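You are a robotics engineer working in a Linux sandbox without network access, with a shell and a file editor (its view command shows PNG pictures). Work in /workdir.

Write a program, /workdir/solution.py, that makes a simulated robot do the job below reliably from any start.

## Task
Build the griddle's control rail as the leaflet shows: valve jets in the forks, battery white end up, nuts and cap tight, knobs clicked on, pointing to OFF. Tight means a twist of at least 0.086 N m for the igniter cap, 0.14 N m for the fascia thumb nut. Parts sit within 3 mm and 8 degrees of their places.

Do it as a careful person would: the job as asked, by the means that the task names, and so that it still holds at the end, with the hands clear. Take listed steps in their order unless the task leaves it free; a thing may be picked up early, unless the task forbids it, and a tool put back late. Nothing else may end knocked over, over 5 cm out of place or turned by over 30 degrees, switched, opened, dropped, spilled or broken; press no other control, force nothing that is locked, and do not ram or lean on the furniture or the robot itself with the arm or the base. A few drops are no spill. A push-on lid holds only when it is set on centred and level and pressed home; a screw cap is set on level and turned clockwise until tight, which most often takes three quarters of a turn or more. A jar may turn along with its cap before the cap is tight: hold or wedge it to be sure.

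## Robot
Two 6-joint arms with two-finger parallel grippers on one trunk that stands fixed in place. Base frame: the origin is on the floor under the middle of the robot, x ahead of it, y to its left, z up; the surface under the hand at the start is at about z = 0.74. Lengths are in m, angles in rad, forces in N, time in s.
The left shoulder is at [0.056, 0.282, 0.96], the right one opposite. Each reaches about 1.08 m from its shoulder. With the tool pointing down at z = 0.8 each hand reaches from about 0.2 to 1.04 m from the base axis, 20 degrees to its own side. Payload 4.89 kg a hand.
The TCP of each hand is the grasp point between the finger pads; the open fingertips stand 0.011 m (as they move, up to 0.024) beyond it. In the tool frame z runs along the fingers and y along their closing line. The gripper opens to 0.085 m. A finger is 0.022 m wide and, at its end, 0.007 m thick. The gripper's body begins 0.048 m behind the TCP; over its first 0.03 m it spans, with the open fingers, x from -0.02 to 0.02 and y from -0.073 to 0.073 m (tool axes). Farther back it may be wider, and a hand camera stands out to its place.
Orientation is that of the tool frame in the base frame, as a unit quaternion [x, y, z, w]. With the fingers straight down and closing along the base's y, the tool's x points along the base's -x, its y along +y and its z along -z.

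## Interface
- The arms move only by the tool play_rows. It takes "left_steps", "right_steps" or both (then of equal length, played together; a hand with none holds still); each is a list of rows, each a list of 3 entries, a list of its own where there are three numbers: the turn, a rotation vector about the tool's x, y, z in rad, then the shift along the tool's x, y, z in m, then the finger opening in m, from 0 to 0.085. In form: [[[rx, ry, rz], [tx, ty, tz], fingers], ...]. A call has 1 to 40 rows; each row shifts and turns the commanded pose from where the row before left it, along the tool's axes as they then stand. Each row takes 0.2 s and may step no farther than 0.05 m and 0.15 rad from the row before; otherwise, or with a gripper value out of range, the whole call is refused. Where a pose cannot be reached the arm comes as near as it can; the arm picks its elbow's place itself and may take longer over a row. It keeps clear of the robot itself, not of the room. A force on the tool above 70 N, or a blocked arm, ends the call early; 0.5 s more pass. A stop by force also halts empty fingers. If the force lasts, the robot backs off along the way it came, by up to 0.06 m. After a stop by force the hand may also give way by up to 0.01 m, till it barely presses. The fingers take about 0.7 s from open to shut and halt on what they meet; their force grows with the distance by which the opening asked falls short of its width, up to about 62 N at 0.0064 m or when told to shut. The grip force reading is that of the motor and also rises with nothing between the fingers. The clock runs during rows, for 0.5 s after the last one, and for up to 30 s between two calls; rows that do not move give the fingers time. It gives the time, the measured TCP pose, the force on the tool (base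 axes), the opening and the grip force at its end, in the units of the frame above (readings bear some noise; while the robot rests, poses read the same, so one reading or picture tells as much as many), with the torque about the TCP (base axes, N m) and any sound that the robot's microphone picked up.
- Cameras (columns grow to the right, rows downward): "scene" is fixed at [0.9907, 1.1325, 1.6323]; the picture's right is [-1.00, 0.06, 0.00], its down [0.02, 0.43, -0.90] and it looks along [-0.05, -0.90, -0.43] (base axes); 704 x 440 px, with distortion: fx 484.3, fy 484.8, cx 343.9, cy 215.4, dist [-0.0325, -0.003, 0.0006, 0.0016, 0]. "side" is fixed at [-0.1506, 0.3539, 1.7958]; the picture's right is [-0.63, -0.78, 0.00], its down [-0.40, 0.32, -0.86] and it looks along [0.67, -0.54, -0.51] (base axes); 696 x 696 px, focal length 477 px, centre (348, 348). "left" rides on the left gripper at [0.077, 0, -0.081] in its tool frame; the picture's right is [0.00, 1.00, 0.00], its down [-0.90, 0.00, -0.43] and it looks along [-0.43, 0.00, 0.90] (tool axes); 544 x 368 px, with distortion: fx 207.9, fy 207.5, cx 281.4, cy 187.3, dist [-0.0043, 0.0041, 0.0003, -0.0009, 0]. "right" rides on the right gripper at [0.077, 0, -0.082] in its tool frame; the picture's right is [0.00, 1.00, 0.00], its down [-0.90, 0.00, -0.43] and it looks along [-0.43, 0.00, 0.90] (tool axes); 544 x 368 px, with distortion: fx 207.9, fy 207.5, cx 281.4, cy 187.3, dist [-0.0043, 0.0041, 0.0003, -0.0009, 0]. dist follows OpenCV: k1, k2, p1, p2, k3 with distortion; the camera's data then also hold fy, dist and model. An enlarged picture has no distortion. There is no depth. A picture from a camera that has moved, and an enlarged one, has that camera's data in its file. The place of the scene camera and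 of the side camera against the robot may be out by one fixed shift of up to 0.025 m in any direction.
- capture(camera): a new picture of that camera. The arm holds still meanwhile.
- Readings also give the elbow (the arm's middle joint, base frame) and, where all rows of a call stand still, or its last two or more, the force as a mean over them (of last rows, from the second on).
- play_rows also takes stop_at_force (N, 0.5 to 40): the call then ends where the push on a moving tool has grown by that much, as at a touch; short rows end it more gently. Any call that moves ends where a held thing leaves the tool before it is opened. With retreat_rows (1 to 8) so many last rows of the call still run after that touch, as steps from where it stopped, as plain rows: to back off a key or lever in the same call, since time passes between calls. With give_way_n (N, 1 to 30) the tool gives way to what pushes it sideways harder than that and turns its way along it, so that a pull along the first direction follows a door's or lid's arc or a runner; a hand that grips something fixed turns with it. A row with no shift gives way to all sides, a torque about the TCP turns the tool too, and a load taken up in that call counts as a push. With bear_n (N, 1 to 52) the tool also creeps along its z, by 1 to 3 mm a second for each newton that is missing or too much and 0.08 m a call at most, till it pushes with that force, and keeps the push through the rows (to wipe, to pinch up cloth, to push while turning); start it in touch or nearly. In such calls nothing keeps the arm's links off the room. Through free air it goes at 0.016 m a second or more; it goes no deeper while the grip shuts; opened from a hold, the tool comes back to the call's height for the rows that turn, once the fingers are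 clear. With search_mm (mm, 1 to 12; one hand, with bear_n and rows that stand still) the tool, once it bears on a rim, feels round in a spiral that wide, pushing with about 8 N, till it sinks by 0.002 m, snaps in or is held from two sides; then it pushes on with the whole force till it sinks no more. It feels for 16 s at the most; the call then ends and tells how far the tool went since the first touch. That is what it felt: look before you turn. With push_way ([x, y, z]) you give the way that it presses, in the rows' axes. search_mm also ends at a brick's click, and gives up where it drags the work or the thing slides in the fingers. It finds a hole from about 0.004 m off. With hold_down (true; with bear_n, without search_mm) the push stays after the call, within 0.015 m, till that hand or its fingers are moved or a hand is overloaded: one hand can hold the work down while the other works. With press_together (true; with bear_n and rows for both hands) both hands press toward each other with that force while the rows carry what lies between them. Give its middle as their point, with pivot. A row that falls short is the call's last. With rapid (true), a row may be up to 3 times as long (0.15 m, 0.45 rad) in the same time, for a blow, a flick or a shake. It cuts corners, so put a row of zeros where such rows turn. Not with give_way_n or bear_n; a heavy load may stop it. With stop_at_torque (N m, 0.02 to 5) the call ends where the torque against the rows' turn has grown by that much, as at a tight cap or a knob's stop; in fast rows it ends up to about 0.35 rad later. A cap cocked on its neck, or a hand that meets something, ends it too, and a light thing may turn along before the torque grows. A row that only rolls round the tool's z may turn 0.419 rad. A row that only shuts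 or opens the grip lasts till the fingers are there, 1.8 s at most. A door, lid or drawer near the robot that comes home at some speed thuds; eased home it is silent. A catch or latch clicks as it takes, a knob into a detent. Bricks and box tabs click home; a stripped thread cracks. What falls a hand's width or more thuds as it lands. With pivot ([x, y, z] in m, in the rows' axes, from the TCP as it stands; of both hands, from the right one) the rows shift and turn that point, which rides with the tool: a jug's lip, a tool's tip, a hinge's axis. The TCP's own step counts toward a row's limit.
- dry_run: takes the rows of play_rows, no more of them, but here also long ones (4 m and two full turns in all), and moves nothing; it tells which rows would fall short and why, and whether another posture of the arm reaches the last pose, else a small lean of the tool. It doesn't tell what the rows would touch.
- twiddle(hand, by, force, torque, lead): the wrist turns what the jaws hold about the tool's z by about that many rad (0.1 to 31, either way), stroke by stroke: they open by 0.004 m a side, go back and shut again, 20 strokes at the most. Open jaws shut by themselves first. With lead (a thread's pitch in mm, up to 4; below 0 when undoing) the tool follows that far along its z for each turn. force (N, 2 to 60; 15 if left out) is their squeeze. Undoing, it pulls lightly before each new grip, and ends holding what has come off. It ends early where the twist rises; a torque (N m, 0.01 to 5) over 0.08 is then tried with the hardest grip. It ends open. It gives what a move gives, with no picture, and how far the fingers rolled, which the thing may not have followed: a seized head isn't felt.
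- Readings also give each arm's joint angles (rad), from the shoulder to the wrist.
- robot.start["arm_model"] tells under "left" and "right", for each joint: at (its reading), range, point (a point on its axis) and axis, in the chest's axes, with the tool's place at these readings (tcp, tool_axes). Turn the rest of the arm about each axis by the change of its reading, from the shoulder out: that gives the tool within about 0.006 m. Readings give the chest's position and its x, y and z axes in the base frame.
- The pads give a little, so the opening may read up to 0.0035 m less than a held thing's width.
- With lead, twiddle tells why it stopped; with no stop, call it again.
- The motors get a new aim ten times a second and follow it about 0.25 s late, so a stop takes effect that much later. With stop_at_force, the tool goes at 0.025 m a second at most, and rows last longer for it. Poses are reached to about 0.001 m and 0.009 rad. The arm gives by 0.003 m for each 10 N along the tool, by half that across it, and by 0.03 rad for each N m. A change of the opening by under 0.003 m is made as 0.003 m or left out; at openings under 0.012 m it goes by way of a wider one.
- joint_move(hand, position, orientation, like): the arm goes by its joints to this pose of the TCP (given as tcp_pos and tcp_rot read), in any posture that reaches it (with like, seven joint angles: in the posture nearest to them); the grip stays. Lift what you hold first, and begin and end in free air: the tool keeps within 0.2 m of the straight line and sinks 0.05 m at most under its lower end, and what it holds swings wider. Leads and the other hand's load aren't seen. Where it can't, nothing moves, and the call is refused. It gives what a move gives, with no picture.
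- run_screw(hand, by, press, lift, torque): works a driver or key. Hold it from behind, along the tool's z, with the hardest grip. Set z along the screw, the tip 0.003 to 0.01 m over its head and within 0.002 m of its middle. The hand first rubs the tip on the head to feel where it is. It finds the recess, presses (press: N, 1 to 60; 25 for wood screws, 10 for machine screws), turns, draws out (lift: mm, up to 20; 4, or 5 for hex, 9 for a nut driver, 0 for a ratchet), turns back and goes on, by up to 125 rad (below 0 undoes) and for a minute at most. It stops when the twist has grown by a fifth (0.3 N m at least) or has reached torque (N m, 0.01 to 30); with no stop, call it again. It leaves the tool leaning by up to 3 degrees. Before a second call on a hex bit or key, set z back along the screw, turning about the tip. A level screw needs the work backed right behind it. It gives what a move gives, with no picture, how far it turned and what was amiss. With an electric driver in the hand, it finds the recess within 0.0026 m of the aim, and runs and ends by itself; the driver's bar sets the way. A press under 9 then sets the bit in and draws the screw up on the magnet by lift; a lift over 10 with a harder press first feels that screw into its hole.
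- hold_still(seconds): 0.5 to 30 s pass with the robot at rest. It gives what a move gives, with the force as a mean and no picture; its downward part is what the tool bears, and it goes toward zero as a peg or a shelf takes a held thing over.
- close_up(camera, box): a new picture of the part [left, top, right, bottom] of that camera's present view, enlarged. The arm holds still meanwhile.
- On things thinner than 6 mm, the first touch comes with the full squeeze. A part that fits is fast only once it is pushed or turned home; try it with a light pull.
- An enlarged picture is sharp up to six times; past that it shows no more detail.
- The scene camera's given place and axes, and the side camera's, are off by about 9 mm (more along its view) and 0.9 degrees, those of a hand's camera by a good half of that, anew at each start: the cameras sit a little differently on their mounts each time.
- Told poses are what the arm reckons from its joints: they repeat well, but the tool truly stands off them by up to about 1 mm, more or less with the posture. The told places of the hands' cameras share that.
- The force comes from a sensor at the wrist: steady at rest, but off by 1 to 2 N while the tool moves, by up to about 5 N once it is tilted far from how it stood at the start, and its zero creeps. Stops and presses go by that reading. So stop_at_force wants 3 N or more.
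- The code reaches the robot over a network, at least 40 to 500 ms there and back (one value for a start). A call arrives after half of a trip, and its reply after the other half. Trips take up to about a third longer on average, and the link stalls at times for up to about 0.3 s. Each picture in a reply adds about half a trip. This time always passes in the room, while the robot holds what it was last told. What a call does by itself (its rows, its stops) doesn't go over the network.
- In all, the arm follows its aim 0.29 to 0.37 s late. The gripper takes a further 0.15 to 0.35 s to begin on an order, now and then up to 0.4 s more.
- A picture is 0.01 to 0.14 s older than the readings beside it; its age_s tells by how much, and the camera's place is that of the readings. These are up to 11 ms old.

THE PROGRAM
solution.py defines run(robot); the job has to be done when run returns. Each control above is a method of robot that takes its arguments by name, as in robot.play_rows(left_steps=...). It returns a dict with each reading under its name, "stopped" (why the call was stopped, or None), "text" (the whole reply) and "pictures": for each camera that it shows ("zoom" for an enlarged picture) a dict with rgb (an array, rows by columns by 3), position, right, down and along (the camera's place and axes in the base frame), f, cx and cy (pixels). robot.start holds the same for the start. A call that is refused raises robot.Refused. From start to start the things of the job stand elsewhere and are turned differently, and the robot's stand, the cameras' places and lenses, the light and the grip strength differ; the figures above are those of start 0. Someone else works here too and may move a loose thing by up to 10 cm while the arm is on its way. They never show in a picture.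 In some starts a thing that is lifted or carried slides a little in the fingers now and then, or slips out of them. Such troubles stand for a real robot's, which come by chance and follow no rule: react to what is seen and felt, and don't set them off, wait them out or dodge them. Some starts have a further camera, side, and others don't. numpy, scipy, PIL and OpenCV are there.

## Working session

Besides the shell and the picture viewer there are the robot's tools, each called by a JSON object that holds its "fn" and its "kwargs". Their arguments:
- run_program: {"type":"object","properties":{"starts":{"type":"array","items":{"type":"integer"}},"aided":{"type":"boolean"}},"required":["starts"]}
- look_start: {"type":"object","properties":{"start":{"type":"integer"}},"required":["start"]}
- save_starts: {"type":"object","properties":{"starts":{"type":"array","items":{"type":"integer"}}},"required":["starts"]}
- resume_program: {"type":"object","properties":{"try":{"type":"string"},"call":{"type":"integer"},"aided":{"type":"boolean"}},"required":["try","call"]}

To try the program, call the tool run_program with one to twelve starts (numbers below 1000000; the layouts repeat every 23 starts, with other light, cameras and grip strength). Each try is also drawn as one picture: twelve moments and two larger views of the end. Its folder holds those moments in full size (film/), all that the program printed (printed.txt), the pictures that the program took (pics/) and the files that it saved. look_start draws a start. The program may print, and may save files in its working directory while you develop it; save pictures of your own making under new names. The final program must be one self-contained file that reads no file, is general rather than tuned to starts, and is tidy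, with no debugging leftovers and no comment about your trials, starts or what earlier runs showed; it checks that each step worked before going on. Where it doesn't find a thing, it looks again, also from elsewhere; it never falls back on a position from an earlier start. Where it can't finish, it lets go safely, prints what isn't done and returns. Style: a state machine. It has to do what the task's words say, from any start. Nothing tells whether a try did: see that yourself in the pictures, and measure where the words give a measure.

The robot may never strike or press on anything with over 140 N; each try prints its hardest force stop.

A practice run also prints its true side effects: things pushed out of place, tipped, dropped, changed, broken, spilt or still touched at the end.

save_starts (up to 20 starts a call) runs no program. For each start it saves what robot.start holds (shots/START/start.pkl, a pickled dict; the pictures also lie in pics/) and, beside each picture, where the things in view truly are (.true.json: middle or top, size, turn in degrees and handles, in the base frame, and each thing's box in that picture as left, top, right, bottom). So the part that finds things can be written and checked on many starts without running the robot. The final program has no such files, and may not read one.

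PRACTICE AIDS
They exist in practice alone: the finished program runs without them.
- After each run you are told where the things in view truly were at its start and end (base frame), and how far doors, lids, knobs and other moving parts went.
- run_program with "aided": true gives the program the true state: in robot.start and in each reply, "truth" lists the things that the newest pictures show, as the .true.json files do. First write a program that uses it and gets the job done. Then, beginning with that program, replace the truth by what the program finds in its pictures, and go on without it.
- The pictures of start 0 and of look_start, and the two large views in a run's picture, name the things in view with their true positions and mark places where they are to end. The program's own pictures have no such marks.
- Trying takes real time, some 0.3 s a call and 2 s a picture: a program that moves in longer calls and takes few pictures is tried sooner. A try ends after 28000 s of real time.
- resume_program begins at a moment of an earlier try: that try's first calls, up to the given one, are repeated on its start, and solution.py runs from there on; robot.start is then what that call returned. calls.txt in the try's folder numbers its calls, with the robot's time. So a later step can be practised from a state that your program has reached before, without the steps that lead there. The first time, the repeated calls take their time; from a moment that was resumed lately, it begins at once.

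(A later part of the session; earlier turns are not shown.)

```bash
cd /workdir; cat runs/010_start0/log.txt | cut -c1-420 | head -220
```

```text
[1]    > hold_still r {'seconds': 0.5} [ 623.7 -257.   867.6] F [0.4 0.  0.1] M [0.01 0.06 0.01] w 0.0851 
[113] MOVE barrel [698.  147.8 779.9] yaw 59.7 tilt 0.0 s 0.00 left True [ 0.794  -0.0659  0.7915]
[114]    . 13 r  [ 479.8 -599.8 1050.2] F [ 0.3 -0.9  0.2] M [0.13 0.06 0.  ] w 0.0851 right joints allow a turn about the tool's z of: [3.665, -2.269]
[115]    . 13 l  [696.8 147.2 857.1] F [ 0.1 -0.1  0.2] M [-0.01  0.03  0.02] w 0.0375 left joints allow a turn about the tool's z of: [3.665, -2.269]
[116]    * close_up left t=None
[116] refound barrel [697.7 147.6 779.9] yaw 59.8 tilt 0.0 s 0.85 [-0.3083 -0.2785 -0.0048]
[117]    . 2 l  [696.7 147.9 852.8] F [ 0.2  0.2 -0.3] M [-0.04  0.04  0.04] w 0.0375 left joints allow a turn about the tool's z of: [3.665, -2.269]
[118]    > 12 l {'stop_at_force': 5} [697.5 147.7 792.6] F [0.2 0.4 0.2] M [-0.06  0.04  0.04] w 0.0375 left joints allow a turn about the tool's z of: [3.665, -2.269]
[119]    . 2 l  [697.5 147.7 792.7] F [0.4 0.6 0.2] M [-0.09  0.06  0.04] w 0.0375 left joints allow a turn about the tool's z of: [3.665, -2.269]
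[120]    . 1 l  [697.5 147.8 792.8] F [0.6 0.5 0.3] M [-0.06  0.13  0.04] w 0.0269 left joints allow a turn about the tool's z of: [3.665, -2.269]
[120] shut 0.0268 0.0269
[121]    . 4 l  [697.4 147.6 822.5] F [ 0.1  0.3 -1.3] M [-0.06  0.03  0.03] w 0.0269 left joints allow a turn about the tool's z of: [3.665, -2.269]
[122]    . 10 l  [793.1 -66.7 864.5] F [ 0.7  0.6 -0.4] M [-0.1   0.13  0.03] w 0.0269 left joints allow a turn about the tool's z of: [2.967, -3.142]
[123]    * close_up left t=None
[123] hold 0.82 [ 0.03 -0.39  0.2  -0.55 -0.01 -0.05]
[123] seat [ 0.    0.   -0.    0.44  0.51  0.  ] 0.6693
[124]    . 2 l  [793.7 -64.5 845.7] F [ 0.8  0.3 -0.2] M [-0.04  0.11  0.04] w 0.0269 left joints allow a turn about the tool's z of: [2.967, -3.142]
[125]    > 19 l {'stop_at_force': 4} [793.5 -64.4 832.8] F [-0.2 -0.6  0.5] M [0.08 0.   0.04] w 0.0269 left joints allow a turn about the tool's z of: [2.967, -3.142] | stopped in row 16 (left hand): the force on the tool changed by as much as was asked; the commanded pose now lies on the row's line, as far along as the tool got
[125] touch 1.62
[126]    > 10 l {'bear_n': 5} [793.8 -64.9 832.8] F [-0.6  0.3  4.3] M [0.02 0.1  0.03] w 0.0269 left joints allow a turn about the tool's z of: [2.967, -3.142]
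[126] bear 5 1.62
[127]    > 10 l {'bear_n': 10} [794.1 -65.2 832.6] F [-1.5  0.7  8.7] M [0.03 0.11 0.03] w 0.0269 left joints allow a turn about the tool's z of: [2.967, -3.142]
[127] bear 10 1.42
[128]    > 10 l {'bear_n': 20} [794.2 -65.2 832.6] F [-5.2  2.1 19.7] M [ 0.08 -0.09  0.  ] w 0.0269 left joints allow a turn about the tool's z of: [2.967, -3.142]
[128] bear 20 1.42
[129]    > 10 l {'bear_n': 35} [794.2 -65.2 832.5] F [-5.7  4.2 34.7] M [0.05 0.11 0.05] w 0.0269 left joints allow a turn about the tool's z of: [2.967, -3.142]
[129] bear 35 1.32
[130]    > 10 l {'bear_n': 3} [793.7 -65.3 832.6] F [ 0.1 -0.1  3.5] M [ 0.03 -0.03  0.05] w 0.0269 left joints allow a turn about the tool's z of: [2.967, -3.142]
[130] bear 3 1.42
[131]    > 7 l {'stop_at_force': 8} [793.8 -65.1 834.6] F [ 0.1 -0.2  0.4] M [0.03 0.04 0.04] w 0.0269 left joints allow a turn about the tool's z of: [2.967, -3.142]
[131] pull 3.42
[132]    > 10 l {'bear_n': 10} [794.  -65.3 832.6] F [-2.8  1.8  9.2] M [-0.05 -0.04  0.03] w 0.0269 left joints allow a turn about the tool's z of: [2.967, -3.142]
[132] bear 1.42
[133]    . 1 l  [794.  -65.3 832.6] F [-0.1 -0.2  0.4] M [ 0.02 -0.01  0.04] w 0.0373 left joints allow a turn about the tool's z of: [2.967, -3.142]
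[134]    . 4 l  [794.4 -65.3 892.3] F [ 0.  -0.1  0.1] M [0.   0.02 0.02] w 0.0373 left joints allow a turn about the tool's z of: [2.967, -3.142]
[135]    * close_up left t=None
[135] after [ 0.15  0.07 -0.31 -0.39 -0.2   1.67] 0.8475
[135] truth [('igniter barrel', [0.795, -0.066, 0.818], -90.0, 0, [0.792, 0.845]), ('gas rail', [0.795, -0.052, 0.798], -90.0, 0, [0.752, 0.844])]
[135] MOVE valve [838.  267.5 783.4] yaw -175.3 tilt 0.0 s 0.00 left True [0.794  0.0141 0.7925]
[136]    . 9 l  [850.9 269.4 856.6] F [ 0.3 -0.4 -0.7] M [0.04 0.02 0.03] w 0.0304 left joints allow a turn about the tool's z of: [3.142, -2.793]
[137]    * close_up left t=None
[137] refound valve [838.5 267.4 783.4] yaw -175.0 tilt 0.0 s 0.79 [ 0.5042 -0.0333 -0.0401]
[138]    . 2 l  [853.  269.1 851.5] F [0.4 0.3 0.4] M [-0.05  0.08  0.03] w 0.0304 left joints allow a turn about the tool's z of: [3.142, -2.793]
[139]    > 13 l {'stop_at_force': 5} [852.4 269.1 791.2] F [0.4 0.  0.5] M [0.   0.06 0.04] w 0.0304 left joints allow a turn about the tool's z of: [3.142, -2.793]
[140]    . 2 l  [853.5 269.  791.2] F [-0.2  0.1  0. ] M [-0.03 -0.01  0.04] w 0.0304 left joints allow a turn about the tool's z of: [3.142, -2.793]
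[141]    . 1 l  [853.5 269.1 791.4] F [-0.1  0.2  1.1] M [ 0.09 -0.02  0.06] w 0.0221 left joints allow a turn about the tool's z of: [3.142, -2.793]
[141] shut 0.0218 0.0221
[142]    . 4 l  [853.4 269.1 821.5] F [ 0.7 -0.4 -1.4] M [0.04 0.11 0.01] w 0.0221 left joints allow a turn about the tool's z of: [3.142, -2.793]
[143]    . 27 l  [794.   14.1 863. ] F [ 0.1  0.3 -0.7] M [-0.04  0.02  0.04] w 0.0221 left joints allow a turn about the tool's z of: [0.175, -5.76]
[144]    * close_up left t=None
[144] hold 0.84 [ 0.09  0.17 -0.04  0.03  0.07  3.21]
[144] seat [ 0.    0.   -0.   -0.1   0.88  0.  ] 0.6967
[145]    . 2 l  [794.3  14.7 846.8] F [ 0.  -0.1  0. ] M [0.   0.02 0.04] w 0.0221 left joints allow a turn about the tool's z of: [0.175, -5.76]
[146]    > 18 l {'stop_at_force': 4} [794.9  14.7 844. ] F [0.9 0.5 0.8] M [-0.13  0.    0.06] w 0.0221 left joints allow a turn about the tool's z of: [0.175, -5.76] | stopped in row 7 (left hand): the force on the tool changed by as much as was asked; the commanded pose now lies on the row's line, as far along as the tool got
[146] touch 10.23
[147]    > 10 l {'bear_n': 5} [794.7  14.6 844. ] F [2.9 0.8 3.9] M [-0.15 -0.04  0.05] w 0.0221 left joints allow a turn about the tool's z of: [0.175, -5.76]
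[147] bear 5 10.23
[148]    > 10 l {'bear_n': 10} [795.4  14.9 834.2] F [ 4.1 -2.3  7.2] M [-0.11 -0.32  0.04] w 0.0221 left joints allow a turn about the tool's z of: [0.175, -5.76]
[148] bear 10 0.43
[149]    > 10 l {'bear_n': 20} [795.2  14.8 834.2] F [ 0.4  1.7 19.6] M [-0.07 -0.26  0.06] w 0.0221 left joints allow a turn about the tool's z of: [0.175, -5.76]
[149] bear 20 0.44
[150]    > 10 l {'bear_n': 35} [795.1  14.8 834. ] F [-3.5  1.5 34.2] M [ 0.11 -0.19  0.07] w 0.0221 left joints allow a turn about the tool's z of: [0.175, -5.76]
[150] bear 35 0.24
[151]    > 10 l {'bear_n': 3} [795.3  14.8 834. ] F [ 5.9 -0.6  1.3] M [-0.13 -0.3   0.06] w 0.0221 left joints allow a turn about the tool's z of: [0.175, -5.76]
[151] bear 3 0.23
[152]    > 7 l {'stop_at_force': 8} [795.5  14.8 834.1] F [ 7.4 -1.2 -2.2] M [-0.12 -0.33  0.06] w 0.0221 left joints allow a turn about the tool's z of: [0.175, -5.76]
[152] pull 0.33
[153]    > 10 l {'bear_n': 10} [795.3  14.8 834.1] F [4.2 0.3 8.9] M [-0.1  -0.28  0.06] w 0.0221 left joints allow a turn about the tool's z of: [0.175, -5.76]
[153] bear 0.33
[154]    . 1 l  [795.2  14.9 834. ] F [-0.4  0.3  0.5] M [-0.06 -0.03  0.07] w 0.032 left joints allow a turn about the tool's z of: [0.175, -5.76]
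[155]    . 4 l  [793.9  14.9 893.1] F [ 0.3  0.3 -0.4] M [-0.03  0.06  0.03] w 0.032 left joints allow a turn about the tool's z of: [0.175, -5.76]
```

```bash
cd /workdir/dev/src; cat 00_head.py 10_kin.py 15_materials.py 20_shapes.py 25_parts.py
```

```text
"""Builds the griddle's control rail in the order of its leaflet.

Lengths are in metres, except in the shape tables, which are in millimetres.
A pose is a 4 x 4 matrix in the robot's base frame.
"""
import functools
import itertools
from dataclasses import dataclass, field

import cv2
import numpy as np
from scipy import ndimage
from scipy.spatial import ConvexHull, cKDTree
from scipy.spatial.transform import Rotation

HANDS = ("left", "right")
MM = 0.001
X, Y, Z = np.eye(3)


class Setback(Exception):
    """A step did not work; the state machine looks again and retries it."""


# --------------------------------------------------------------------------
# Rigid geometry
# --------------------------------------------------------------------------

def unit(vector):
    return vector / max(np.linalg.norm(vector), 1e-12)


def turn(axis, angle=1.0):
    return cv2.Rodrigues(np.asarray(axis, float) * angle)[0]


def pose(rotation=None, position=(0, 0, 0)):
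    result = np.eye(4)
    if rotation is not None:
        result[:3, :3] = rotation
    result[:3, 3] = position
    return result


def inverse(frame):
    return pose(frame[:3, :3].T, -frame[:3, :3].T @ frame[:3, 3])


def carry(frame, points):
    return np.asarray(points) @ frame[:3, :3].T + frame[:3, 3]


def shifted(frame, offset):
    return pose(frame[:3, :3], frame[:3, 3] + offset)


def turn_between(start, end):
    """The rotation vector, in the axes of start, that leads to end."""
    return Rotation.from_matrix(start[:3, :3].T @ end[:3, :3]).as_rotvec()


def angle_between(a, b):
    return float(np.arccos(np.clip(unit(a) @ unit(b), -1, 1)))


def angle_about(axis, a, b):
    a, b = a - axis * (a @ axis), b - axis * (b @ axis)
    return float(np.arctan2(axis @ np.cross(a, b), a @ b))


def swing(a, b):
    """The least rotation that takes the direction a to b."""
    axis = np.cross(a, b)
    if np.linalg.norm(axis) < 1e-9:
        axis = np.cross(a, X if abs(a[0]) < 0.9 else Y)
    return turn(unit(axis), angle_between(a, b))


def wrap(angle, period=2 * np.pi):
    return (angle + period / 2) % period - period / 2


def blend(start, end, share):
    return pose(start[:3, :3] @ turn(turn_between(start, end), share),
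                start[:3, 3] + share * (end[:3, 3] - start[:3, 3]))


def gap(a, b):
    return float(np.linalg.norm(a[:3, 3] - b[:3, 3]))


TOOL_DOWN = turn(Y, np.pi)


# --------------------------------------------------------------------------
# Kinematics
# --------------------------------------------------------------------------

class Kinematics:
    """Closed-form joint angles of one arm, in the posture family it starts in."""

    JOINTS = [0, 1, 3, 4, 5, 6]
    MARGINS = np.array([0.1, 0.1, 0.17, 0.1, 0.1, 0.06])

    def __init__(self, start, hand):
        model = start["arm_model"][hand]
        chest = pose(np.array(start["chest axes"]).T, start["chest position"])
        self.points = carry(chest, model["point"])[self.JOINTS]
        self.axes = np.array([unit(chest[:3, :3] @ model["axis"][j]) for j in self.JOINTS])
        self.zero = np.array(model["at"])[self.JOINTS]
        self.range = np.array(model["range"])[self.JOINTS]
        self.tool = chest[:3, :3] @ np.array(model["tool_axes"]).T
        self.base, self.normal, self.wrist_axis = self.points[0], self.axes[1], self.axes[4]
        self.ahead = unit(np.cross(self.normal, Z))
        tcp = carry(chest, model["tcp"])
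        self.length = (tcp - self.points[4]) @ self.tool[:, 2]
        wrist = tcp - self.length * self.tool[:, 2]
        self.aside = (wrist - self.base) @ self.normal
        self.overhang = (wrist - self.points[3]) @ self.wrist_axis
        self.handedness = np.sign(np.cross(self.normal, self.tool[:, 2]) @ self.wrist_axis)
        self.upper = self._flat(self.points[2] - self.points[1])
        self.fore = self._flat(self.points[3] - self.points[2])

    def _flat(self, vector):
        return complex(vector @ self.ahead, vector[2])

    def _wrist(self, position, direction):
        """All joints but the last, and the tool's axes with the last one at its reference."""
        reach = position - self.length * direction - self.base
        radius = np.hypot(reach[0], reach[1])
        if radius < 2 * abs(self.aside):
            return None
        pan = wrap(np.arctan2(reach[1], reach[0]) - np.arcsin(self.aside / radius)
                   - np.arctan2(self.ahead[1], self.ahead[0]))
        back = turn(Z, -pan)
        reach, direction = back @ reach, back @ direction
        axis = self.handedness * np.cross(self.normal, direction)
        if np.linalg.norm(axis) < 0.25:
            return None
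        axis = unit(axis)
        span = self._flat(self.base + reach - self.overhang * axis - self.points[1])
        upper, fore = abs(self.upper), abs(self.fore)
        cosine = (abs(span) ** 2 - upper ** 2 - fore ** 2) / (2 * upper * fore)
        if abs(cosine) >= 1:
            return None
        bend = np.arccos(cosine)
        lift = np.angle(self.upper / span * (upper + fore * np.exp(-1j * bend)))
        elbow = bend - np.angle(self.upper / self.fore)
        pitch = angle_about(self.normal, self.wrist_axis, axis)
        pitched = turn(self.normal, pitch) @ self.tool
        yaw = angle_about(axis, pitched[:, 2], direction)
        changes = [pan * self.axes[0, 2], lift, elbow,
                   (pitch - lift - elbow) * (self.axes[3] @ self.normal), yaw, 0.0]
        return self.zero + changes, back.T @ turn(axis, yaw) @ pitched

    def joints(self, tool):
        """The joint angles for a tool pose, or None where it is out of reach."""
        found = self._wrist(tool[:3, 3], tool[:3, 2])
        if found is None:
            return None
        angles, axes = found
        sense = np.sign(self.axes[5] @ self.tool[:, 2])
        angles[5] = wrap(angles[5] + sense * angle_about(tool[:3, 2], axes[:, 0], tool[:3, 0]))
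        inside = (angles > self.range[:, 0] + self.MARGINS) & (angles < self.range[:, 1] - self.MARGINS)
        return angles if inside.all() else None

    def reaches(self, *tools):
        return all(self.joints(tool) is not None for tool in tools)

    def knuckles(self, tool):
        """The middles of the three wrist joints at a pose within reach."""
        normal = turn(self.axes[0], self._wrist(tool[:3, 3], tool[:3, 2])[0][0] - self.zero[0]) @ self.normal
        last = tool[:3, 3] - self.length * tool[:3, 2]
        middle = last - self.overhang * unit(self.handedness * np.cross(normal, tool[:3, 2]))
        return np.array([last, middle, middle - self.aside * normal])

    def roll(self, tool):
        """The last joint's angle for a pose, which may lie a little out of reach."""
        _, axes = self.drawn_in(tool[:3, 3], tool[:3, 2])
        sense = np.sign(self.axes[5] @ self.tool[:, 2])
        return wrap(self.zero[5] + sense * angle_about(tool[:3, 2], axes[:, 0], tool[:3, 0]))

    def drawn_in(self, position, direction):
        """The nearest place toward the shoulder that the arm reaches, with the tool's reference axes."""
        inward = unit((self.base - position) * [1, 1, 0])
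        for distance in np.arange(0, 0.4, 0.003):
            found = self._wrist(position + distance * inward, direction)
            if found is not None and found[0][2] > self.range[2, 0] + self.MARGINS[2]:
                return position + distance * inward, found[1]
        raise Setback("a pose on the way is out of reach")

    def rolled(self, position, direction, roll):
        """The reachable pose at or near a place, with the last joint at the given angle."""
        position, axes = self.drawn_in(position, direction)
        sense = np.sign(self.axes[5] @ self.tool[:, 2])
        return pose(turn(direction, sense * (roll - self.zero[5])) @ axes, position)


# --------------------------------------------------------------------------
# Materials. A colour is (log red/green, log blue/green, log lightness) beside the grey of the board;
# each material has one or more shades, given as a colour and its spread.
# --------------------------------------------------------------------------

SHADES = {
    "mat": [((0, 0, -0.03), (0.025, 0.025, 0.17)), ((0.01, 0, -0.45), (0.03, 0.03, 0.22))],
    "wood": [((0.22, -0.27, -0.1), (0.045, 0.05, 0.2)), ((0.24, -0.27, -0.5), (0.045, 0.05, 0.22))],
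    "brass": [((0.28, -0.6, -0.72), (0.06, 0.1, 0.27)), ((0.16, -0.5, -0.1), (0.07, 0.14, 0.27)),
              ((0.03, -0.12, 0.4), (0.035, 0.12, 0.12))],
    "black": [((0.03, -0.02, -1.35), (0.045, 0.04, 0.35))],
    "red": [((1.15, -0.07, -0.5), (0.2, 0.06, 0.3))],
    "brown": [((0.34, -0.16, -0.8), (0.05, 0.035, 0.22)), ((0.22, -0.09, -0.95), (0.05, 0.03, 0.35))],
    "green": [((-0.4, -0.35, -0.82), (0.16, 0.07, 0.22))],
    "white": [((0.05, -0.05, 0.28), (0.045, 0.045, 0.18))],
    "steel": [((0.02, 0, -0.12), (0.03, 0.03, 0.25)), ((0, 0.01, -0.6), (0.03, 0.03, 0.3))],
    "sage": [((-0.03, -0.18, 0.15), (0.04, 0.045, 0.2))],
    "beech": [((0.2, -0.28, 0.05), (0.06, 0.07, 0.25))],
    "other": [((0.2, -0.2, -0.4), (0.5, 0.4, 0.7))],
}
MATERIALS = list(SHADES)
BLACK_LEVEL, BOARD_GREY = 24, 150


def colours_of(rgb):
    tones = np.log(rgb.astype(np.float32) + BLACK_LEVEL)
    return np.stack([tones[..., 0] - tones[..., 1], tones[..., 2] - tones[..., 1],
                     tones.mean(axis=-1) - np.log(BOARD_GREY + BLACK_LEVEL)], axis=-1).astype(np.float32)


def likeness(colours):
    """The log likelihood of each material, along a new first axis."""
    def density(middle, spread):
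        distance = np.sum(((colours - np.float32(middle)) / np.float32(spread)) ** 2, axis=-1)
        return (1 + distance / 5) ** -4 / np.float32(np.prod(spread))
    return np.log([sum(density(*shade) for shade in shades) / len(shades) + 0.05 for shades in SHADES.values()])

# --------------------------------------------------------------------------
# Shapes: unions of convex solids, with points along their edges and on their faces
# --------------------------------------------------------------------------

def sphere_points(count):
    index = np.arange(count) + 0.5
    height, angle = 1 - 2 * index / count, np.pi * (1 + 5 ** 0.5) * index
    radius = np.sqrt(1 - height ** 2)
    return np.column_stack([radius * np.cos(angle), radius * np.sin(angle), height])


def circle_points(count):
    angle = 2 * np.pi * (np.arange(count) + 0.5) / count
    return np.column_stack([np.cos(angle), np.sin(angle), np.zeros(count)])


def along_line(a, b, spacing):
    count = max(1, int(round(np.linalg.norm(b - a) / spacing)))
    return a + np.outer((np.arange(count) + 0.5) / count, b - a)


@dataclass
class Solid:
    corners: np.ndarray
    material: str
    outlined: bool = True


@dataclass
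class Mark:
    """Lines on a surface: the rim of a bore or the border of a colour."""
    points: np.ndarray
    tangents: np.ndarray
    normals: np.ndarray


def lathe(material, *profile, at=(0, 0, 0), axis=Z, sides=24, outlined=True):
    """A round solid from (height, radius) pairs."""
    corners = np.vstack([radius * circle_points(sides) + height * Z for height, radius in profile])
    return Solid((corners @ swing(Z, axis).T + at) * MM, material, outlined)


def block(material, x, y, z, bevel=0.0, outlined=True):
    """A box from its three (low, high) spans."""
    middle, half = np.mean([x, y, z], axis=1), np.ptp([x, y, z], axis=1) / 2
    signs = np.array(list(itertools.product((-1, 1), repeat=3)))
    halves = [half - bevel * (1 - axis) for axis in np.eye(3)] if bevel else [half]
    return Solid(np.vstack([middle + signs * h for h in halves]) * MM, material, outlined)


def rim(radius, at, facing=Z):
    """A circle on a level face, or, where facing is None, a band round an upright wall."""
    outward = circle_points(max(16, int(3 * radius)))
    normals = outward if facing is None else np.tile(facing, (len(outward), 1))
    return Mark((radius * outward + at) * MM, np.cross(Z, outward), normals)


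def stroke(a, b, facing=Z, spacing=1.5):
    a, b = np.array(a, float), np.array(b, float)
    points = along_line(a, b, spacing)
    return Mark(points * MM, np.tile(unit(b - a), (len(points), 1)), np.tile(facing, (len(points), 1)))


class Shape:
    SHRINK = 0.15 * MM

    def __init__(self, *pieces, spacing=1.5):
        self.pieces = pieces
        self.solids = [p for p in pieces if isinstance(p, Solid)]
        planes, edges, faces = [], [], []
        for solid in self.solids:
            hull = ConvexHull(solid.corners)
            planes.append(np.unique(hull.equations.round(7), axis=0))
            faces += self._face_samples(solid, hull, spacing * MM)
            if solid.outlined:
                edges += self._edge_samples(hull, spacing * MM)
        edges += [np.hstack([m.points, m.tangents, m.normals, m.normals, np.ones((len(m.points), 1))])
                  for m in pieces if isinstance(m, Mark)]
        self.planes = np.vstack(planes)
        self.firsts = np.cumsum([0] + [len(p) for p in planes[:-1]])
        self.corners = np.vstack([s.corners for s in self.solids])
        self.centre = (self.corners.min(0) + self.corners.max(0)) / 2
        self.radius = np.linalg.norm(self.corners - self.centre, axis=1).max()
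        edges = np.vstack(edges + [np.empty((0, 13))])
        edges = edges[~self.contains(edges[:, :3])]
        self.edge_points, self.tangents, self.sides_a, self.sides_b = np.split(edges[:, :12], 4, axis=1)
        self.creased = edges[:, 12] > 0
        faces = np.vstack(faces)
        faces = faces[~self.contains(faces[:, :3] + 0.3 * MM * faces[:, 3:6])]
        self.face_points, self.face_normals, self.face_materials = faces[:, :3], faces[:, 3:6], faces[:, 6].astype(int)
        self._aspects = {}

    @staticmethod
    def _edge_samples(hull, spacing):
        samples = []
        for face, neighbours in enumerate(hull.neighbors):
            for corner, other in enumerate(neighbours):
                side_a, side_b = hull.equations[face, :3], hull.equations[other, :3]
                if other > face and side_a @ side_b < 0.99999:
                    a, b = hull.points[np.delete(hull.simplices[face], corner)]
                    points = along_line(a, b, spacing)
                    rest = np.concatenate([unit(b - a), side_a, side_b, [side_a @ side_b < 0.85]])
                    if np.linalg.norm(b - a) > 0.45 * spacing:
                        samples.append(np.hstack([points, np.tile(rest, (len(points), 1))]))
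        return samples

    @staticmethod
    def _face_samples(solid, hull, spacing):
        triangles = hull.points[hull.simplices]
        areas = np.linalg.norm(np.cross(triangles[:, 1] - triangles[:, 0], triangles[:, 2] - triangles[:, 0]), axis=1)
        count = int(areas.sum() / 2 / spacing ** 2) + 1
        index = np.arange(count)
        chosen = np.searchsorted(np.cumsum(areas) / areas.sum(), (index + 0.5) / count)
        root, share = np.sqrt(index * 0.7548777 % 1), index * 0.5698403 % 1
        weights = np.column_stack([1 - root, root * (1 - share), root * share])
        points = np.einsum("nk,nkd->nd", weights, triangles[chosen])
        return [np.column_stack([points, hull.equations[chosen, :3], np.full(count, MATERIALS.index(solid.material))])]

    def depths(self, points):
        """How far each point lies outside the nearest solid, by its planes; below zero inside."""
        heights = points @ self.planes[:, :3].T + self.planes[:, 3]
        return np.maximum.reduceat(heights, self.firsts, axis=1).min(axis=1) if len(points) else np.empty(0)

    def contains(self, points):
        return self.depths(points) < -self.SHRINK

    def hides(self, points, eye):
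        """Whether the line from each point to the eye passes through the shape."""
        hidden = np.zeros(len(points), bool)
        rays = eye - points
        nearest = np.clip(np.sum((self.centre - points) * rays, axis=1) / np.sum(rays ** 2, axis=1), 0, 1)
        near = np.linalg.norm(points + nearest[:, None] * rays - self.centre, axis=1) < self.radius
        if near.any():
            start = (points[near] @ self.planes[:, :3].T + self.planes[:, 3] + self.SHRINK).astype(np.float32)
            rate = (rays[near] @ self.planes[:, :3].T).astype(np.float32)
            rate[np.abs(rate) < 1e-9] = 1e-9
            crossing = -start / rate
            enter = np.maximum.reduceat(np.where(rate < 0, crossing, 0), self.firsts, axis=1)
            leave = np.minimum.reduceat(np.where(rate > 0, crossing, 1), self.firsts, axis=1)
            hidden[near] = (np.maximum(enter, 0) < np.minimum(leave, 1)).any(axis=1)
        return hidden

    def seen_edges(self, eye):
        """The edge samples that an eye, given in the shape's frame, sees, and which of them are outline."""
        rays = eye - self.edge_points
        front_a, front_b = np.sum(rays * self.sides_a, axis=1) > 0, np.sum(rays * self.sides_b, axis=1) > 0
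        outline = front_a != front_b
        index = np.flatnonzero(outline | (self.creased & front_a))
        index = index[~self.hides(self.edge_points[index], eye)]
        return index, outline[index]

    def seen_faces(self, eye, most=400):
        """Face samples that an eye sees, as dense as they would lie in its picture."""
        rays = eye - self.face_points
        facing = np.sum(rays * self.face_normals, axis=1) / np.linalg.norm(rays, axis=1)
        index = np.flatnonzero(facing > 0.15 + 0.85 * (np.arange(len(rays)) * 0.618034 % 1))
        index = index[::len(index) // most + 1]
        return index[~self.hides(self.face_points[index], eye)]


    def aspect(self, eye):
        """A thinned-out set of the edge and face samples seen from about that direction."""
        key = tuple(np.round(unit(eye - self.centre) * 7).astype(int))
        if key not in self._aspects:
            eye = self.centre + 0.19 * unit(np.array(key, float))
            edges, outline = self.seen_edges(eye)
            edges = np.concatenate([edges, edges[outline]])
            self._aspects[key] = edges[::len(edges) // 110 + 1], self.seen_faces(eye, 90)
        return self._aspects[key]

    def lowest(self, frame):
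        return float(carry(frame, self.corners)[:, 2].min())

# --------------------------------------------------------------------------
# The parts. Each frame has its origin under the part's middle; on the finished rail all frames are
# parallel, with x toward the forks and y toward the gas inlet.
# --------------------------------------------------------------------------

SOCKETS = (145, 80, -80, -145)
POSTS = (195, -195)
BOARD_HEIGHT = 12 * MM
WIDE_OPEN = 85 * MM
BOARD_SPAN = (-150, 180), (-420, 420)


def rail_pieces():
    pieces = [block("black", (-16, 16), (-210, 210), (15, 39), 1.0),
              block("steel", (-16, 16), (-16, 16), (39, 51)),
              lathe("brass", (210, 11), (220, 11), at=(0, 0, 27), axis=Y, sides=6, outlined=False),
              lathe("brass", (220, 7), (236, 7), at=(0, 0, 27), axis=Y, sides=12, outlined=False)]
    for side in (-1, 1):
        pieces += [stroke((13.8 * side, -13, 51), (13.8 * side, 13, 51)),
                   stroke((-13, 13.8 * side, 51), (13, 13.8 * side, 51)),
                   block("steel", (-50, 50), (170 * side - 14.7, 170 * side + 14.7), (0, 3))]
    for y in SOCKETS:
        pieces += [lathe("brass", (39, 11.9), (51, 11.9), at=(0, y, 0)), rim(6.6, (0, y, 50)), rim(7.7, (0, y, 51)),
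                   block("steel", (24.3, 31.7), (y + 5.7, y + 8.7), (39, 61.3)),
                   block("steel", (24.3, 31.7), (y - 8.7, y - 5.7), (39, 61.3)),
                   block("steel", (16, 32), (y - 9, y + 9), (36, 39), outlined=False)]
    for y in POSTS:
        pieces += [lathe("steel", (39, 8), (75, 8), at=(0, y, 0)),
                   lathe("steel", (75, 2.8), (91.2, 2.8), (92, 2.0), at=(0, y, 0), sides=12)]
    return pieces


def fascia_pieces():
    pieces = [block("sage", (-29, 29), (-215, 215), (0, 10.8)), rim(11.4, (0, 0, 10.8))]
    for y in SOCKETS:
        pieces += [rim(5.5, (0, y, 10.8)), rim(28, (0, y, 10.8))]
    return pieces + [rim(3.5, (0, y, 10.8)) for y in POSTS]


RAIL = Shape(*rail_pieces(), spacing=2)
FASCIA = Shape(*fascia_pieces(), spacing=3)
BOARD = Shape(block("mat", *BOARD_SPAN, (-12, 0)), spacing=12)
VALVE = Shape(lathe("brass", (0, 5.5), (0.8, 6.3), (11, 6.3)),
              block("brass", (-10.9, 10.9), (-10.9, 10.9), (11, 33), 1.2),
              lathe("brass", (33, 4), (60.5, 4), (61.3, 3.2), sides=16),
              lathe("brass", (11, 4.4), (32, 4.4), at=(0, 0, 17), axis=X, sides=16),
              lathe("brass", (32.6, 4.8), (40.8, 4.8), at=(0, 0, 17), axis=X, sides=16))
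BARREL = Shape(block("black", (-13, 13), (-13, 13), (0, 12)),
               lathe("black", (12, 13.5), (33.2, 13.5), (34, 12.7)),
               lathe("black", (34, 10.5), (52.2, 10.5), (52.9, 9.8)), rim(8.4, (0, 0, 52.9)))
BATTERY = Shape(lathe("green", (0, 7.1), (35, 7.1)), lathe("white", (35, 7.1), (48.3, 7.1)),
                lathe("steel", (48.3, 2.5), (50, 2.5), sides=12))
CAP = Shape(lathe("black", (0, 14.6), (21.8, 14.6), (22.7, 13.8)),
            lathe("red", (22.7, 11.1), (24.5, 11.1), (27.5, 8.1)), rim(11.3, (0, 0, 0), -Z))
NUT = Shape(lathe("steel", (0, 6.6), (3.8, 6.6)), lathe("steel", (3.8, 10.85), (13.5, 10.85)),
            rim(3.4, (0, 0, 13.5)), rim(3.4, (0, 0, 0), -Z))
KNOB = Shape(lathe("brown", (0, 17.9), (4.8, 17.9), (6.5, 16.1)),
             lathe("brown", (6.5, 12.1), (23.2, 12.1), (25.2, 10.1)),
             block("brown", (9, 19.2), (-4.4, 4.4), (6, 23.3), 1.3),
             block("white", (0, 11.5), (-1.6, 1.6), (25.2, 25.7)),
             block("white", (12, 18), (-1.6, 1.6), (23.3, 23.8)), rim(4.6, (0, 0, 0), -Z))
STANDS = Shape(*[lathe("beech", (0, 14.4), (12, 14.4), at=(x, y, 0), sides=16)
                 for x, y in itertools.product((-70, 30), (280, 355))],
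               lathe("beech", (0, 14.9), (14, 14.9), at=(-105, 70, 0), sides=16), spacing=3)
NAME_PLATE = Shape(block("white", (-149, -130), (316, 420), (0, 0.5)), spacing=10)


@dataclass(frozen=True, eq=False)
class Kind:
    name: str
    shape: Shape
    places: tuple      # the (y, z) of each one on the finished rail
    period: float      # the turn about its axis that leaves it the same, or zero if any turn does
    telltales: tuple   # the materials that give it away in a picture
    fingertips: tuple  # how far down it the fingers may reach to put it in its place
    azimuths: tuple    # and from which sides
    entry: float       # how far above its place it first meets its counterpart
    drop: float = 0.0  # how far above its place it is let go


KINDS = {kind.name: kind for kind in (
    Kind("barrel", BARREL, ((0, 39),), np.pi / 2, ("black",), (16,), (0, np.pi / 6, np.pi / 3), 12 * MM),
    Kind("valve", VALVE, tuple((y, 40) for y in SOCKETS), 2 * np.pi, ("brass",), (14,), (0, np.pi), 11 * MM),
    Kind("fascia", FASCIA, ((0, 66),), 2 * np.pi, (), (2,), (np.pi / 2, -np.pi / 2), 35 * MM),
    Kind("nut", NUT, tuple((y, 77) for y in POSTS), 0.0, ("steel", "white"), (3.5,), (0,), 15 * MM),
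    Kind("battery", BATTERY, ((0, 43),), 0.0, ("green", "white"), (36,), (0,), 49 * MM, 16 * MM),
    Kind("cap", CAP, ((0, 78),), 0.0, ("black", "red"), (6, 13.7), (0,), 14 * MM),
    Kind("knob", KNOB, tuple((y, 80) for y in SOCKETS), 2 * np.pi, ("brown",), (9, 13.7),
         tuple(side + turned for turned in (0, 0.35, -0.35) for side in (0, np.pi)), 21 * MM))}


@dataclass(eq=False)
class Part:
    kind: Kind
    frame: np.ndarray
    score: float = 0.0

    @property
    def body(self):
        return self.kind.shape, self.frame

    @property
    def centre(self):
        return carry(self.frame, self.kind.shape.centre)

    @property
    def tilt(self):
        return angle_between(self.frame[:3, 2], Z)


def fingertip(opening):
    """How far the fingertips stand beyond the TCP."""
    return np.sqrt(0.0575 ** 2 - (opening / 2 - 0.0055) ** 2) - 0.0332


def link(width, *corners):
    """A flat link of the gripper from its (y, z) outline."""
    return Solid(np.array([(x, y, z) for x in (-width, width) for y, z in corners]) * MM, "black", False)


@functools.cache
def _gripper(opening, fingers_only):
    pad, tip = opening / 2, fingertip(opening * MM) / MM
    knee = 55.2 + 6.9 * opening / 85, -63.5 - 23.8 * opening / 85
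    pieces = [block("black", (-31, 31), (-38, 38), (-95, -65), 8, False),
              lathe("black", (-240, 40), (-95, 40), sides=12, outlined=False),
              Solid(np.array([(x, y, z) for x, z in ((56, -87), (97, -68), (108, -92), (66, -112), (35, -125))
                              for y in (-45, 45)]) * MM, "other", False)]
    for side in (-1, 1):
        outlines = [(11, (pad, tip), (pad + 7.3, tip), (pad + 8.5, tip - 38), (pad, tip - 38)),
                    (13.5, (pad + 5, tip - 20), (pad + 12, tip - 22), (pad + 31, tip - 48), (pad + 28, tip - 57),
                     (pad + 2, tip - 48)),
                    (19.5, (pad + 2, tip - 42), (pad + 12, tip - 40), (20, -80), (8, -76)),
                    (9, (pad + 21, tip - 52), (pad + 30, tip - 46), (knee[0] + 7, knee[1]), (knee[0], knee[1] - 7),
                     (30, -90))]
        pieces += [link(width, *[(side * y, z) for y, z in corners]) for width, *corners in outlines]
    return Shape(*pieces[3 * fingers_only:], spacing=5)


def gripper_shape(opening, fingers_only=False):
    return _gripper(round(opening / MM), fingers_only)
```

```bash
cd /workdir/dev/src; cat 30_camera.py 40_fit.py 45_rail.py 48_bench.py
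```

```text
# --------------------------------------------------------------------------
# Cameras
# --------------------------------------------------------------------------

def told_pose(picture):
    axes = np.array([picture["right"], picture["down"], picture["along"]], float).T
    return pose(Rotation.from_matrix(axes).as_matrix(), picture["position"])


class Camera:
    """A hand's camera, with the measured correction of its mount and the gains that undo its colour cast."""

    def __init__(self, picture, tool):
        self.mount = inverse(tool) @ told_pose(picture)
        self.correction, self.gains = np.eye(4), np.ones(3)
        self.focal, self.middle = picture["f"], np.array([picture["cx"], picture["cy"]])
        self.size = np.array(picture["rgb"].shape[1::-1])

    def box_round(self, tool, centre, radius):
        local = carry(inverse(tool @ self.mount @ self.correction), centre)
        depth = max(local[2], 0.02)
        half = self.focal * radius * np.linalg.norm(local) / depth ** 2 * self.size / self.size[1]
        half = np.clip(half, self.size / 12, self.size / 2)
        middle = np.clip(self.middle + self.focal * local[:2] / depth, half, self.size - half)
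        return np.round(np.concatenate([middle - half, middle + half])).astype(int).tolist()

    def tool_for(self, centre, distance, heading, slant, lean=0.0):
        """The tool pose from which the camera sees a point at that distance, heading and angle off the vertical."""
        rotation = turn(Z, heading) @ TOOL_DOWN @ turn(Y, -lean)
        sight = turn(Z, heading) @ [np.sin(slant), 0, -np.cos(slant)]
        return pose(rotation, centre - distance * sight - rotation @ self.mount[:3, 3])


class View:
    """One undistorted picture with the place it was taken from."""

    def __init__(self, picture, camera, opening):
        self.rgb = np.ascontiguousarray(picture["rgb"])
        self.camera, self.opening = camera, opening
        self.told = told_pose(picture)
        self.tool = self.told @ inverse(camera.mount)
        self.focal = float(picture["f"])
        self.middle = np.array([picture["cx"], picture["cy"]]) - 0.5
        self.size = np.array(self.rgb.shape[1::-1])
        self.tones = cv2.GaussianBlur(np.log(self.rgb.astype(np.float32) + BLACK_LEVEL), (0, 0), 0.7)
        self.blockers = [(gripper_shape(opening, fingers_only=True), self.tool)]

    @property
    def frame(self):
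        return self.told @ self.camera.correction

    @property
    def eye(self):
        return self.frame[:3, 3]

    def project(self, points):
        """Pixels and depths of points in the base frame."""
        local = carry(inverse(self.frame), points)
        depth = np.maximum(local[..., 2], 1e-3)
        return self.middle + self.focal * local[..., :2] / depth[..., None], depth

    def on_level(self, pixels, level):
        """Where the pixels' lines of sight meet a level plane."""
        pixels = np.asarray(pixels, float)
        rays = np.concatenate([(pixels - self.middle) / self.focal, np.ones(pixels.shape[:-1] + (1,))], axis=-1)
        rays = rays @ self.frame[:3, :3].T
        return self.eye + rays * (level - self.eye[2]) / np.minimum(rays[..., 2:], -1e-3)

    def shows(self, points, border=3, others=()):
        """Whether points lie in the picture and behind neither the gripper nor other things."""
        pixels, _ = self.project(points)
        shown = np.all((pixels > border) & (pixels < self.size - 1 - border), axis=1)
        for shape, frame in [*self.blockers, *others]:
            back = inverse(frame)
            shown[shown] = ~shape.hides(carry(back, points[shown]), carry(back, self.eye))
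        return shown

    def balanced(self):
        """The picture without colour cast, at an even exposure."""
        rgb = (self.rgb * self.camera.gains).astype(np.float32)
        return rgb * (BOARD_GREY / max(np.percentile(rgb[::3, ::3, 1], 65), 1.0))

    def outlines(self, things, zoom=1.0):
        """A mask of the pixels that shapes at their poses cover."""
        mask = np.zeros(np.round(self.size[::-1] * zoom).astype(int), np.uint8)
        for shape, frame in things:
            for solid in shape.solids:
                pixels, depth = self.project(carry(frame, solid.corners))
                if depth.min() > 0.01:
                    corners = np.clip((pixels + 0.5) * zoom - 0.5, -4000, 4000)
                    cv2.fillConvexPoly(mask, cv2.convexHull(np.round(corners * 4).astype(np.int32)), 1, shift=2)
        return mask

    @staticmethod
    def sample(image, pixels):
        pixels = np.asarray(pixels, np.float32)
        grid = pixels if pixels.ndim == 3 else pixels[None]
        values = cv2.remap(image, grid[..., 0], grid[..., 1], cv2.INTER_LINEAR, borderMode=cv2.BORDER_REPLICATE)
        return values if pixels.ndim == 3 else values[0]


# --------------------------------------------------------------------------
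# Fitting shapes to the edges in pictures
# --------------------------------------------------------------------------

FAINT_EDGE = 0.012


@dataclass
class Edges:
    """A shape's edge samples in one view, and where the picture's edges lie across them."""
    view: View
    points: np.ndarray
    pixels: np.ndarray
    normals: np.ndarray
    scale: np.ndarray
    outline: np.ndarray
    offsets: np.ndarray = None
    strengths: np.ndarray = None

    @classmethod
    def of(cls, shape, frame, view, others=()):
        index, outline = shape.seen_edges(carry(inverse(frame), view.eye))
        points = carry(frame, shape.edge_points[index])
        pixels, depth = view.project(points)
        runs = view.project(points + MM * shape.tangents[index] @ frame[:3, :3].T)[0] - pixels
        lengths = np.linalg.norm(runs, axis=1)
        scale = view.focal / depth
        kept = view.shows(points, others=others) & (lengths > 0.3 * MM * scale)
        normals = runs[kept, ::-1] * [1, -1] / lengths[kept, None]
        return cls(view, points[kept], pixels[kept], normals, scale[kept], outline[kept])

    def seek(self, reach, shift=(0, 0)):
        """Finds the likeliest edge within reach of each sample."""
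        self.offsets, self.strengths = np.zeros((2, len(self.points)))
        if not len(self.points):
            return self
        span = max(reach * self.scale.mean(), 1.5)
        step = max(0.7, span / 10)
        steps = step * np.arange(-int(span / step) - 3, int(span / step) + 4)
        across = (self.pixels + shift)[:, None] + steps[:, None] * self.normals[:, None]
        along = (self.normals[:, ::-1] * [1, -1])[:, None] * max(1.0, 0.3 * MM * self.scale.mean())
        profile = sum(View.sample(self.view.tones, across + side * along) for side in (-1, 0, 1)) / 3
        slope = np.linalg.norm(profile[:, 2:] - profile[:, :-2], axis=2) / (2 * min(step, 1.2) * np.sqrt(3))
        before, here, after = slope[:, :-2], slope[:, 1:-1], slope[:, 2:]
        worth = np.where((here >= before) & (here > after) & (here > FAINT_EDGE),
                         np.sqrt(here) * np.exp(-(steps[2:-2] / span) ** 2), 0)
        rows, best = np.arange(len(worth)), worth.argmax(axis=1)
        before, here, after = before[rows, best], here[rows, best], after[rows, best]
        fine = 0.5 * (before - after) / np.minimum(before - 2 * here + after, -1e-9)
        self.offsets = steps[2:-2][best] + step * np.clip(fine, -0.5, 0.5) + self.normals @ shift
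        self.strengths = np.where(worth[rows, best] > 0, here / (here + 3 * FAINT_EDGE), 0)
        return self

    def weights(self, spread):
        """Robust weights, given how far off a true edge may still be."""
        sigma = np.hypot(0.5, spread * self.scale)
        return self.strengths / (sigma ** 2 * (1 + (self.offsets / sigma) ** 2) ** 2)

    def rates(self, frame):
        """How the offsets follow a turn and a shift of the shape, about and along a frame's axes."""
        camera = self.view.frame
        slope = (self.pixels - self.view.middle) / self.view.focal
        pull = np.column_stack([self.normals, -np.sum(self.normals * slope, axis=1)]) * self.scale[:, None]
        pull = pull @ camera[:3, :3].T @ frame[:3, :3]
        return np.hstack([np.cross(carry(inverse(frame), self.points), pull), pull])

    def support(self):
        """For each sample, how well an edge bears it out, from 0 to 1."""
        sigma = np.hypot(0.9, 0.3 * MM * self.scale)
        return np.minimum(1, 1.6 * self.strengths) * np.exp(-0.5 * (self.offsets / sigma) ** 2)


def twisted(twist):
    return pose(turn(twist[:3]), twist[3:])


def slack(tilt, yaw, across, height):
    """How far a pose may be from its guess: radians about, and metres along, the axes of its frame."""
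    return np.array([tilt, tilt, yaw, across, across, height])


FREE = slack(0.5, 0.5, 0.02, 0.02)
EDGE_TRUST = 0.1


def fit(shape, guess, views, freedom=FREE, reaches=(3, 2, 1.2, 0.8, 0.6), axes=None, others=()):
    """Moves a shape from the guess until its edges lie on those of the views. Reaches are in millimetres."""
    anchor = pose(guess[:3, :3] if axes is None else axes, carry(guess, shape.centre))
    twist, frame = np.zeros(6), guess
    for reach in reaches:
        matches = [Edges.of(shape, frame, view, others).seek(reach * MM) for view in views]
        rates = [m.rates(pose(anchor[:3, :3], carry(frame, shape.centre))) for m in matches]
        for spread in (1.0, 0.5, 0.3):
            matrix, vector = np.diag(freedom ** -2.0), -twist / freedom ** 2
            for match, rate in zip(matches, rates):
                weighted = rate.T * EDGE_TRUST * match.weights(spread * reach * MM)
                matrix, vector = matrix + weighted @ rate, vector + weighted @ match.offsets
            change = np.linalg.solve(matrix, vector)
            twist = twist + change
            for match, rate in zip(matches, rates):
                match.offsets = match.offsets - rate @ change
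        frame = anchor @ twisted(twist) @ inverse(anchor) @ guess
    return frame


def edge_support(shape, frame, views, others=()):
    """The share of a shape's edges that the views bear out; outlines count double."""
    matches = [Edges.of(shape, frame, view, others).seek(0.7 * MM) for view in views]
    weights = np.concatenate([1.0 + m.outline for m in matches])
    return float(np.concatenate([m.support() for m in matches]) @ weights / max(weights.sum(), 30))


# --------------------------------------------------------------------------
# Finding the board and the rail, and measuring the cameras against them
# --------------------------------------------------------------------------

class Plan:
    """A level grid over the bench, on which pictures are laid side by side."""

    def __init__(self, frame, x_span, y_span, pitch):
        self.pitch = pitch
        self.local = np.stack(np.meshgrid(np.arange(*x_span, pitch), np.arange(*y_span, pitch), [0.0],
                                          indexing="ij"), axis=-1)[:, :, 0]
        self.points = carry(frame, self.local)

    def lay(self, view, image, zoom=1.0):
        """An image of the view as it falls on the grid, and the cells that it shows."""
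        pixels, _ = view.project(self.points)
        inside = np.all((pixels > 1) & (pixels < view.size - 2), axis=-1)
        hidden = View.sample(cv2.dilate(view.outlines(view.blockers), np.ones((9, 9), np.uint8)), pixels)
        return View.sample(image, (pixels + 0.5) * zoom - 0.5), inside & (hidden == 0)

    def best_fit(self, image, pattern, reach, yaws):
        """The pose at which a pattern, a function of its own x and y, matches an image on the grid best."""
        half = int(reach / self.pitch)
        x, y = np.mgrid[-half:half + 1, -half:half + 1] * self.pitch
        best = -np.inf, None
        for yaw in yaws:
            kernel = pattern(x * np.cos(yaw) + y * np.sin(yaw), y * np.cos(yaw) - x * np.sin(yaw)).astype(np.float32)
            match = cv2.filter2D(image.astype(np.float32), -1, kernel / np.abs(kernel).sum(),
                                 borderType=cv2.BORDER_CONSTANT)
            if match.max() > best[0]:
                best = float(match.max()), pose(turn(Z, yaw), self.points.reshape(-1, 3)[match.argmax()])
        return best


def within(x, y, spans, margin=0.0):
    (x_low, x_high), (y_low, y_high) = np.array(spans) * MM
    return (x > x_low - margin) & (x < x_high + margin) & (y > y_low - margin) & (y < y_high + margin)


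def find_board(views, table):
    """The board is a grey oblong on warmer wood. Returns the rail's rough pose on it, or None."""
    plan = Plan(pose(None, (0, 0, table + BOARD_HEIGHT)), (0.4, 1.25), (-0.9, 0.9), 0.005)
    grey, count = np.zeros((2,) + plan.points.shape[:2])
    for camera in {view.camera for view in views}:
        laid = [plan.lay(view, colours_of(view.rgb)) for view in views if view.camera is camera]
        lit = np.concatenate([colours[shown & (colours[..., 2] > -0.4)] for colours, shown in laid])
        coolest = np.percentile(lit[:, 0] - lit[:, 1], 10)
        for colours, shown in laid:
            grey += shown * np.clip(1.5 - (colours[..., 0] - colours[..., 1] - coolest) / 0.16, -1, 1)
            count += shown
    match, frame = plan.best_fit(
        grey / np.maximum(count, 1),
        lambda x, y: (2.0 * within(x, y, BOARD_SPAN) - within(x, y, BOARD_SPAN, 0.04) - within(x, y, BOARD_SPAN, -0.04)),
        0.52, np.radians(np.arange(-30, 31, 2)))
    return frame if match > 0.4 else None


def balance(camera, views, rail):
    """Sets a camera's gains so that the board looks neutral."""
    plan = Plan(rail, *np.array(BOARD_SPAN) * 0.9 * MM, 0.005)
    laid = [plan.lay(view, view.rgb) for view in views if view.camera is camera]
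    camera.gains = BOARD_GREY / np.median(np.concatenate([rgb[shown] for rgb, shown in laid]), axis=0)


MOUNT_SLACK = slack(0.012, 0.012, 0.005, 0.008)
RAIL_SLACK = slack(0.001, 0.03, 0.02, 0.01)


def calibrate(rail, views, reaches):
    """Refines the rail's pose and the mounts of the views' cameras together. Returns the rail's pose."""
    cameras = list(dict.fromkeys(view.camera for view in views))
    spreads = np.concatenate([RAIL_SLACK] + [MOUNT_SLACK] * len(cameras))
    for reach in reaches:
        terms = []
        for view, shape in itertools.product(views, (RAIL, BOARD)):
            match = Edges.of(shape, rail, view, [(RAIL, rail)] * (shape is BOARD)).seek(reach * MM)
            columns = np.r_[0:6, 6 + 6 * cameras.index(view.camera) + np.arange(6)]
            terms.append((match, columns, np.hstack([match.rates(rail), -match.rates(view.frame)])))
        so_far = np.concatenate([Rotation.from_matrix(rail[:3, :3]).as_rotvec() * [1, 1, 0], np.zeros(3)] + [
            np.r_[Rotation.from_matrix(c.correction[:3, :3]).as_rotvec(), c.correction[:3, 3]] for c in cameras])
        total = np.zeros(len(spreads))
        for spread in (1.0, 0.6, 0.35):
            matrix, vector = np.diag(spreads ** -2.0), -(so_far + total) / spreads ** 2
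            for match, columns, rate in terms:
                weighted = rate.T * EDGE_TRUST * match.weights(spread * reach * MM)
                matrix[np.ix_(columns, columns)] += weighted @ rate
                vector[columns] += weighted @ match.offsets
            change = np.linalg.solve(matrix, vector)
            total += change
            for match, columns, rate in terms:
                match.offsets = match.offsets - rate @ change[columns]
        rail = rail @ twisted(total[:6])
        for camera, twist in zip(cameras, total[6:].reshape(-1, 6)):
            camera.correction = camera.correction @ twisted(twist)
    return rail

# --------------------------------------------------------------------------
# The bench: what is known to be where
# --------------------------------------------------------------------------

class Bench:
    """The table, the board with the rail, and the parts found so far."""

    def __init__(self, rail, views):
        self.rail = rail
        self.loose, self.fitted = [], []
        self.table_span = self._table_span(views)

    def _table_span(self, views):
        plan = Plan(shifted(self.rail, -BOARD_HEIGHT * Z), (-0.4, 0.21), (-0.9, 0.9), 0.004)
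        x, y = plan.local[..., 0], plan.local[..., 1]
        top = within(x, y, BOARD_SPAN, 0.012)
        for view in views:
            colours, shown = plan.lay(view, colours_of(view.balanced()))
            alike = likeness(colours)
            top |= shown & (alike[MATERIALS.index("wood")] > alike[MATERIALS.index("other")] + 2.5)
        rows = ndimage.binary_closing(top[:, np.abs(y[0]) < 0.4].mean(axis=1) > 0.5, iterations=2)
        columns = ndimage.binary_closing(top[np.abs(x[:, 0]) < 0.14].mean(axis=0) > 0.4, iterations=2)
        spans = []
        for inside, places in ((rows, x[:, 0]), (columns, y[0])):
            runs, _ = ndimage.label(inside)
            run = places[runs == runs[np.abs(places).argmin()]]
            spans.append((run.min() / MM, run.max() / MM))
        return spans

    @property
    def level(self):
        return self.rail[2, 3]

    def local(self, points):
        return carry(inverse(self.rail), points)

    def on_board(self, points, margin=0.0):
        local = self.local(points)
        return within(local[..., 0], local[..., 1], BOARD_SPAN, margin)

    def on_table(self, points, margin=0.0):
        local = self.local(points)
        return within(local[..., 0], local[..., 1], self.table_span, margin)

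    def ground(self, points, margin=0.0):
        return self.level - BOARD_HEIGHT * ~self.on_board(points, margin)

    def clearance(self, shape, frame):
        """How far a shape floats above the table or the board."""
        points = carry(frame, np.vstack([shape.corners, shape.edge_points]))
        return float(np.min(points[:, 2] - self.ground(points, -MM)))

    def bodies(self, without=()):
        """Everything that stands on the table or the board, as shapes with their poses."""
        return ([(RAIL, self.rail), (STANDS, self.rail), (NAME_PLATE, self.rail)]
                + [part.body for part in self.loose + self.fitted if part not in without])

    def missing(self, kind):
        return len(kind.places) - sum(part.kind is kind for part in self.loose + self.fitted)

    def open_seats(self, kind):
        seats = [self.rail @ pose(None, (0, y * MM, z * MM)) for y, z in kind.places]
        return [seat for seat in seats if not any(part.kind is kind and gap(part.frame, seat) < 0.02
                                                  for part in self.fitted)]
```

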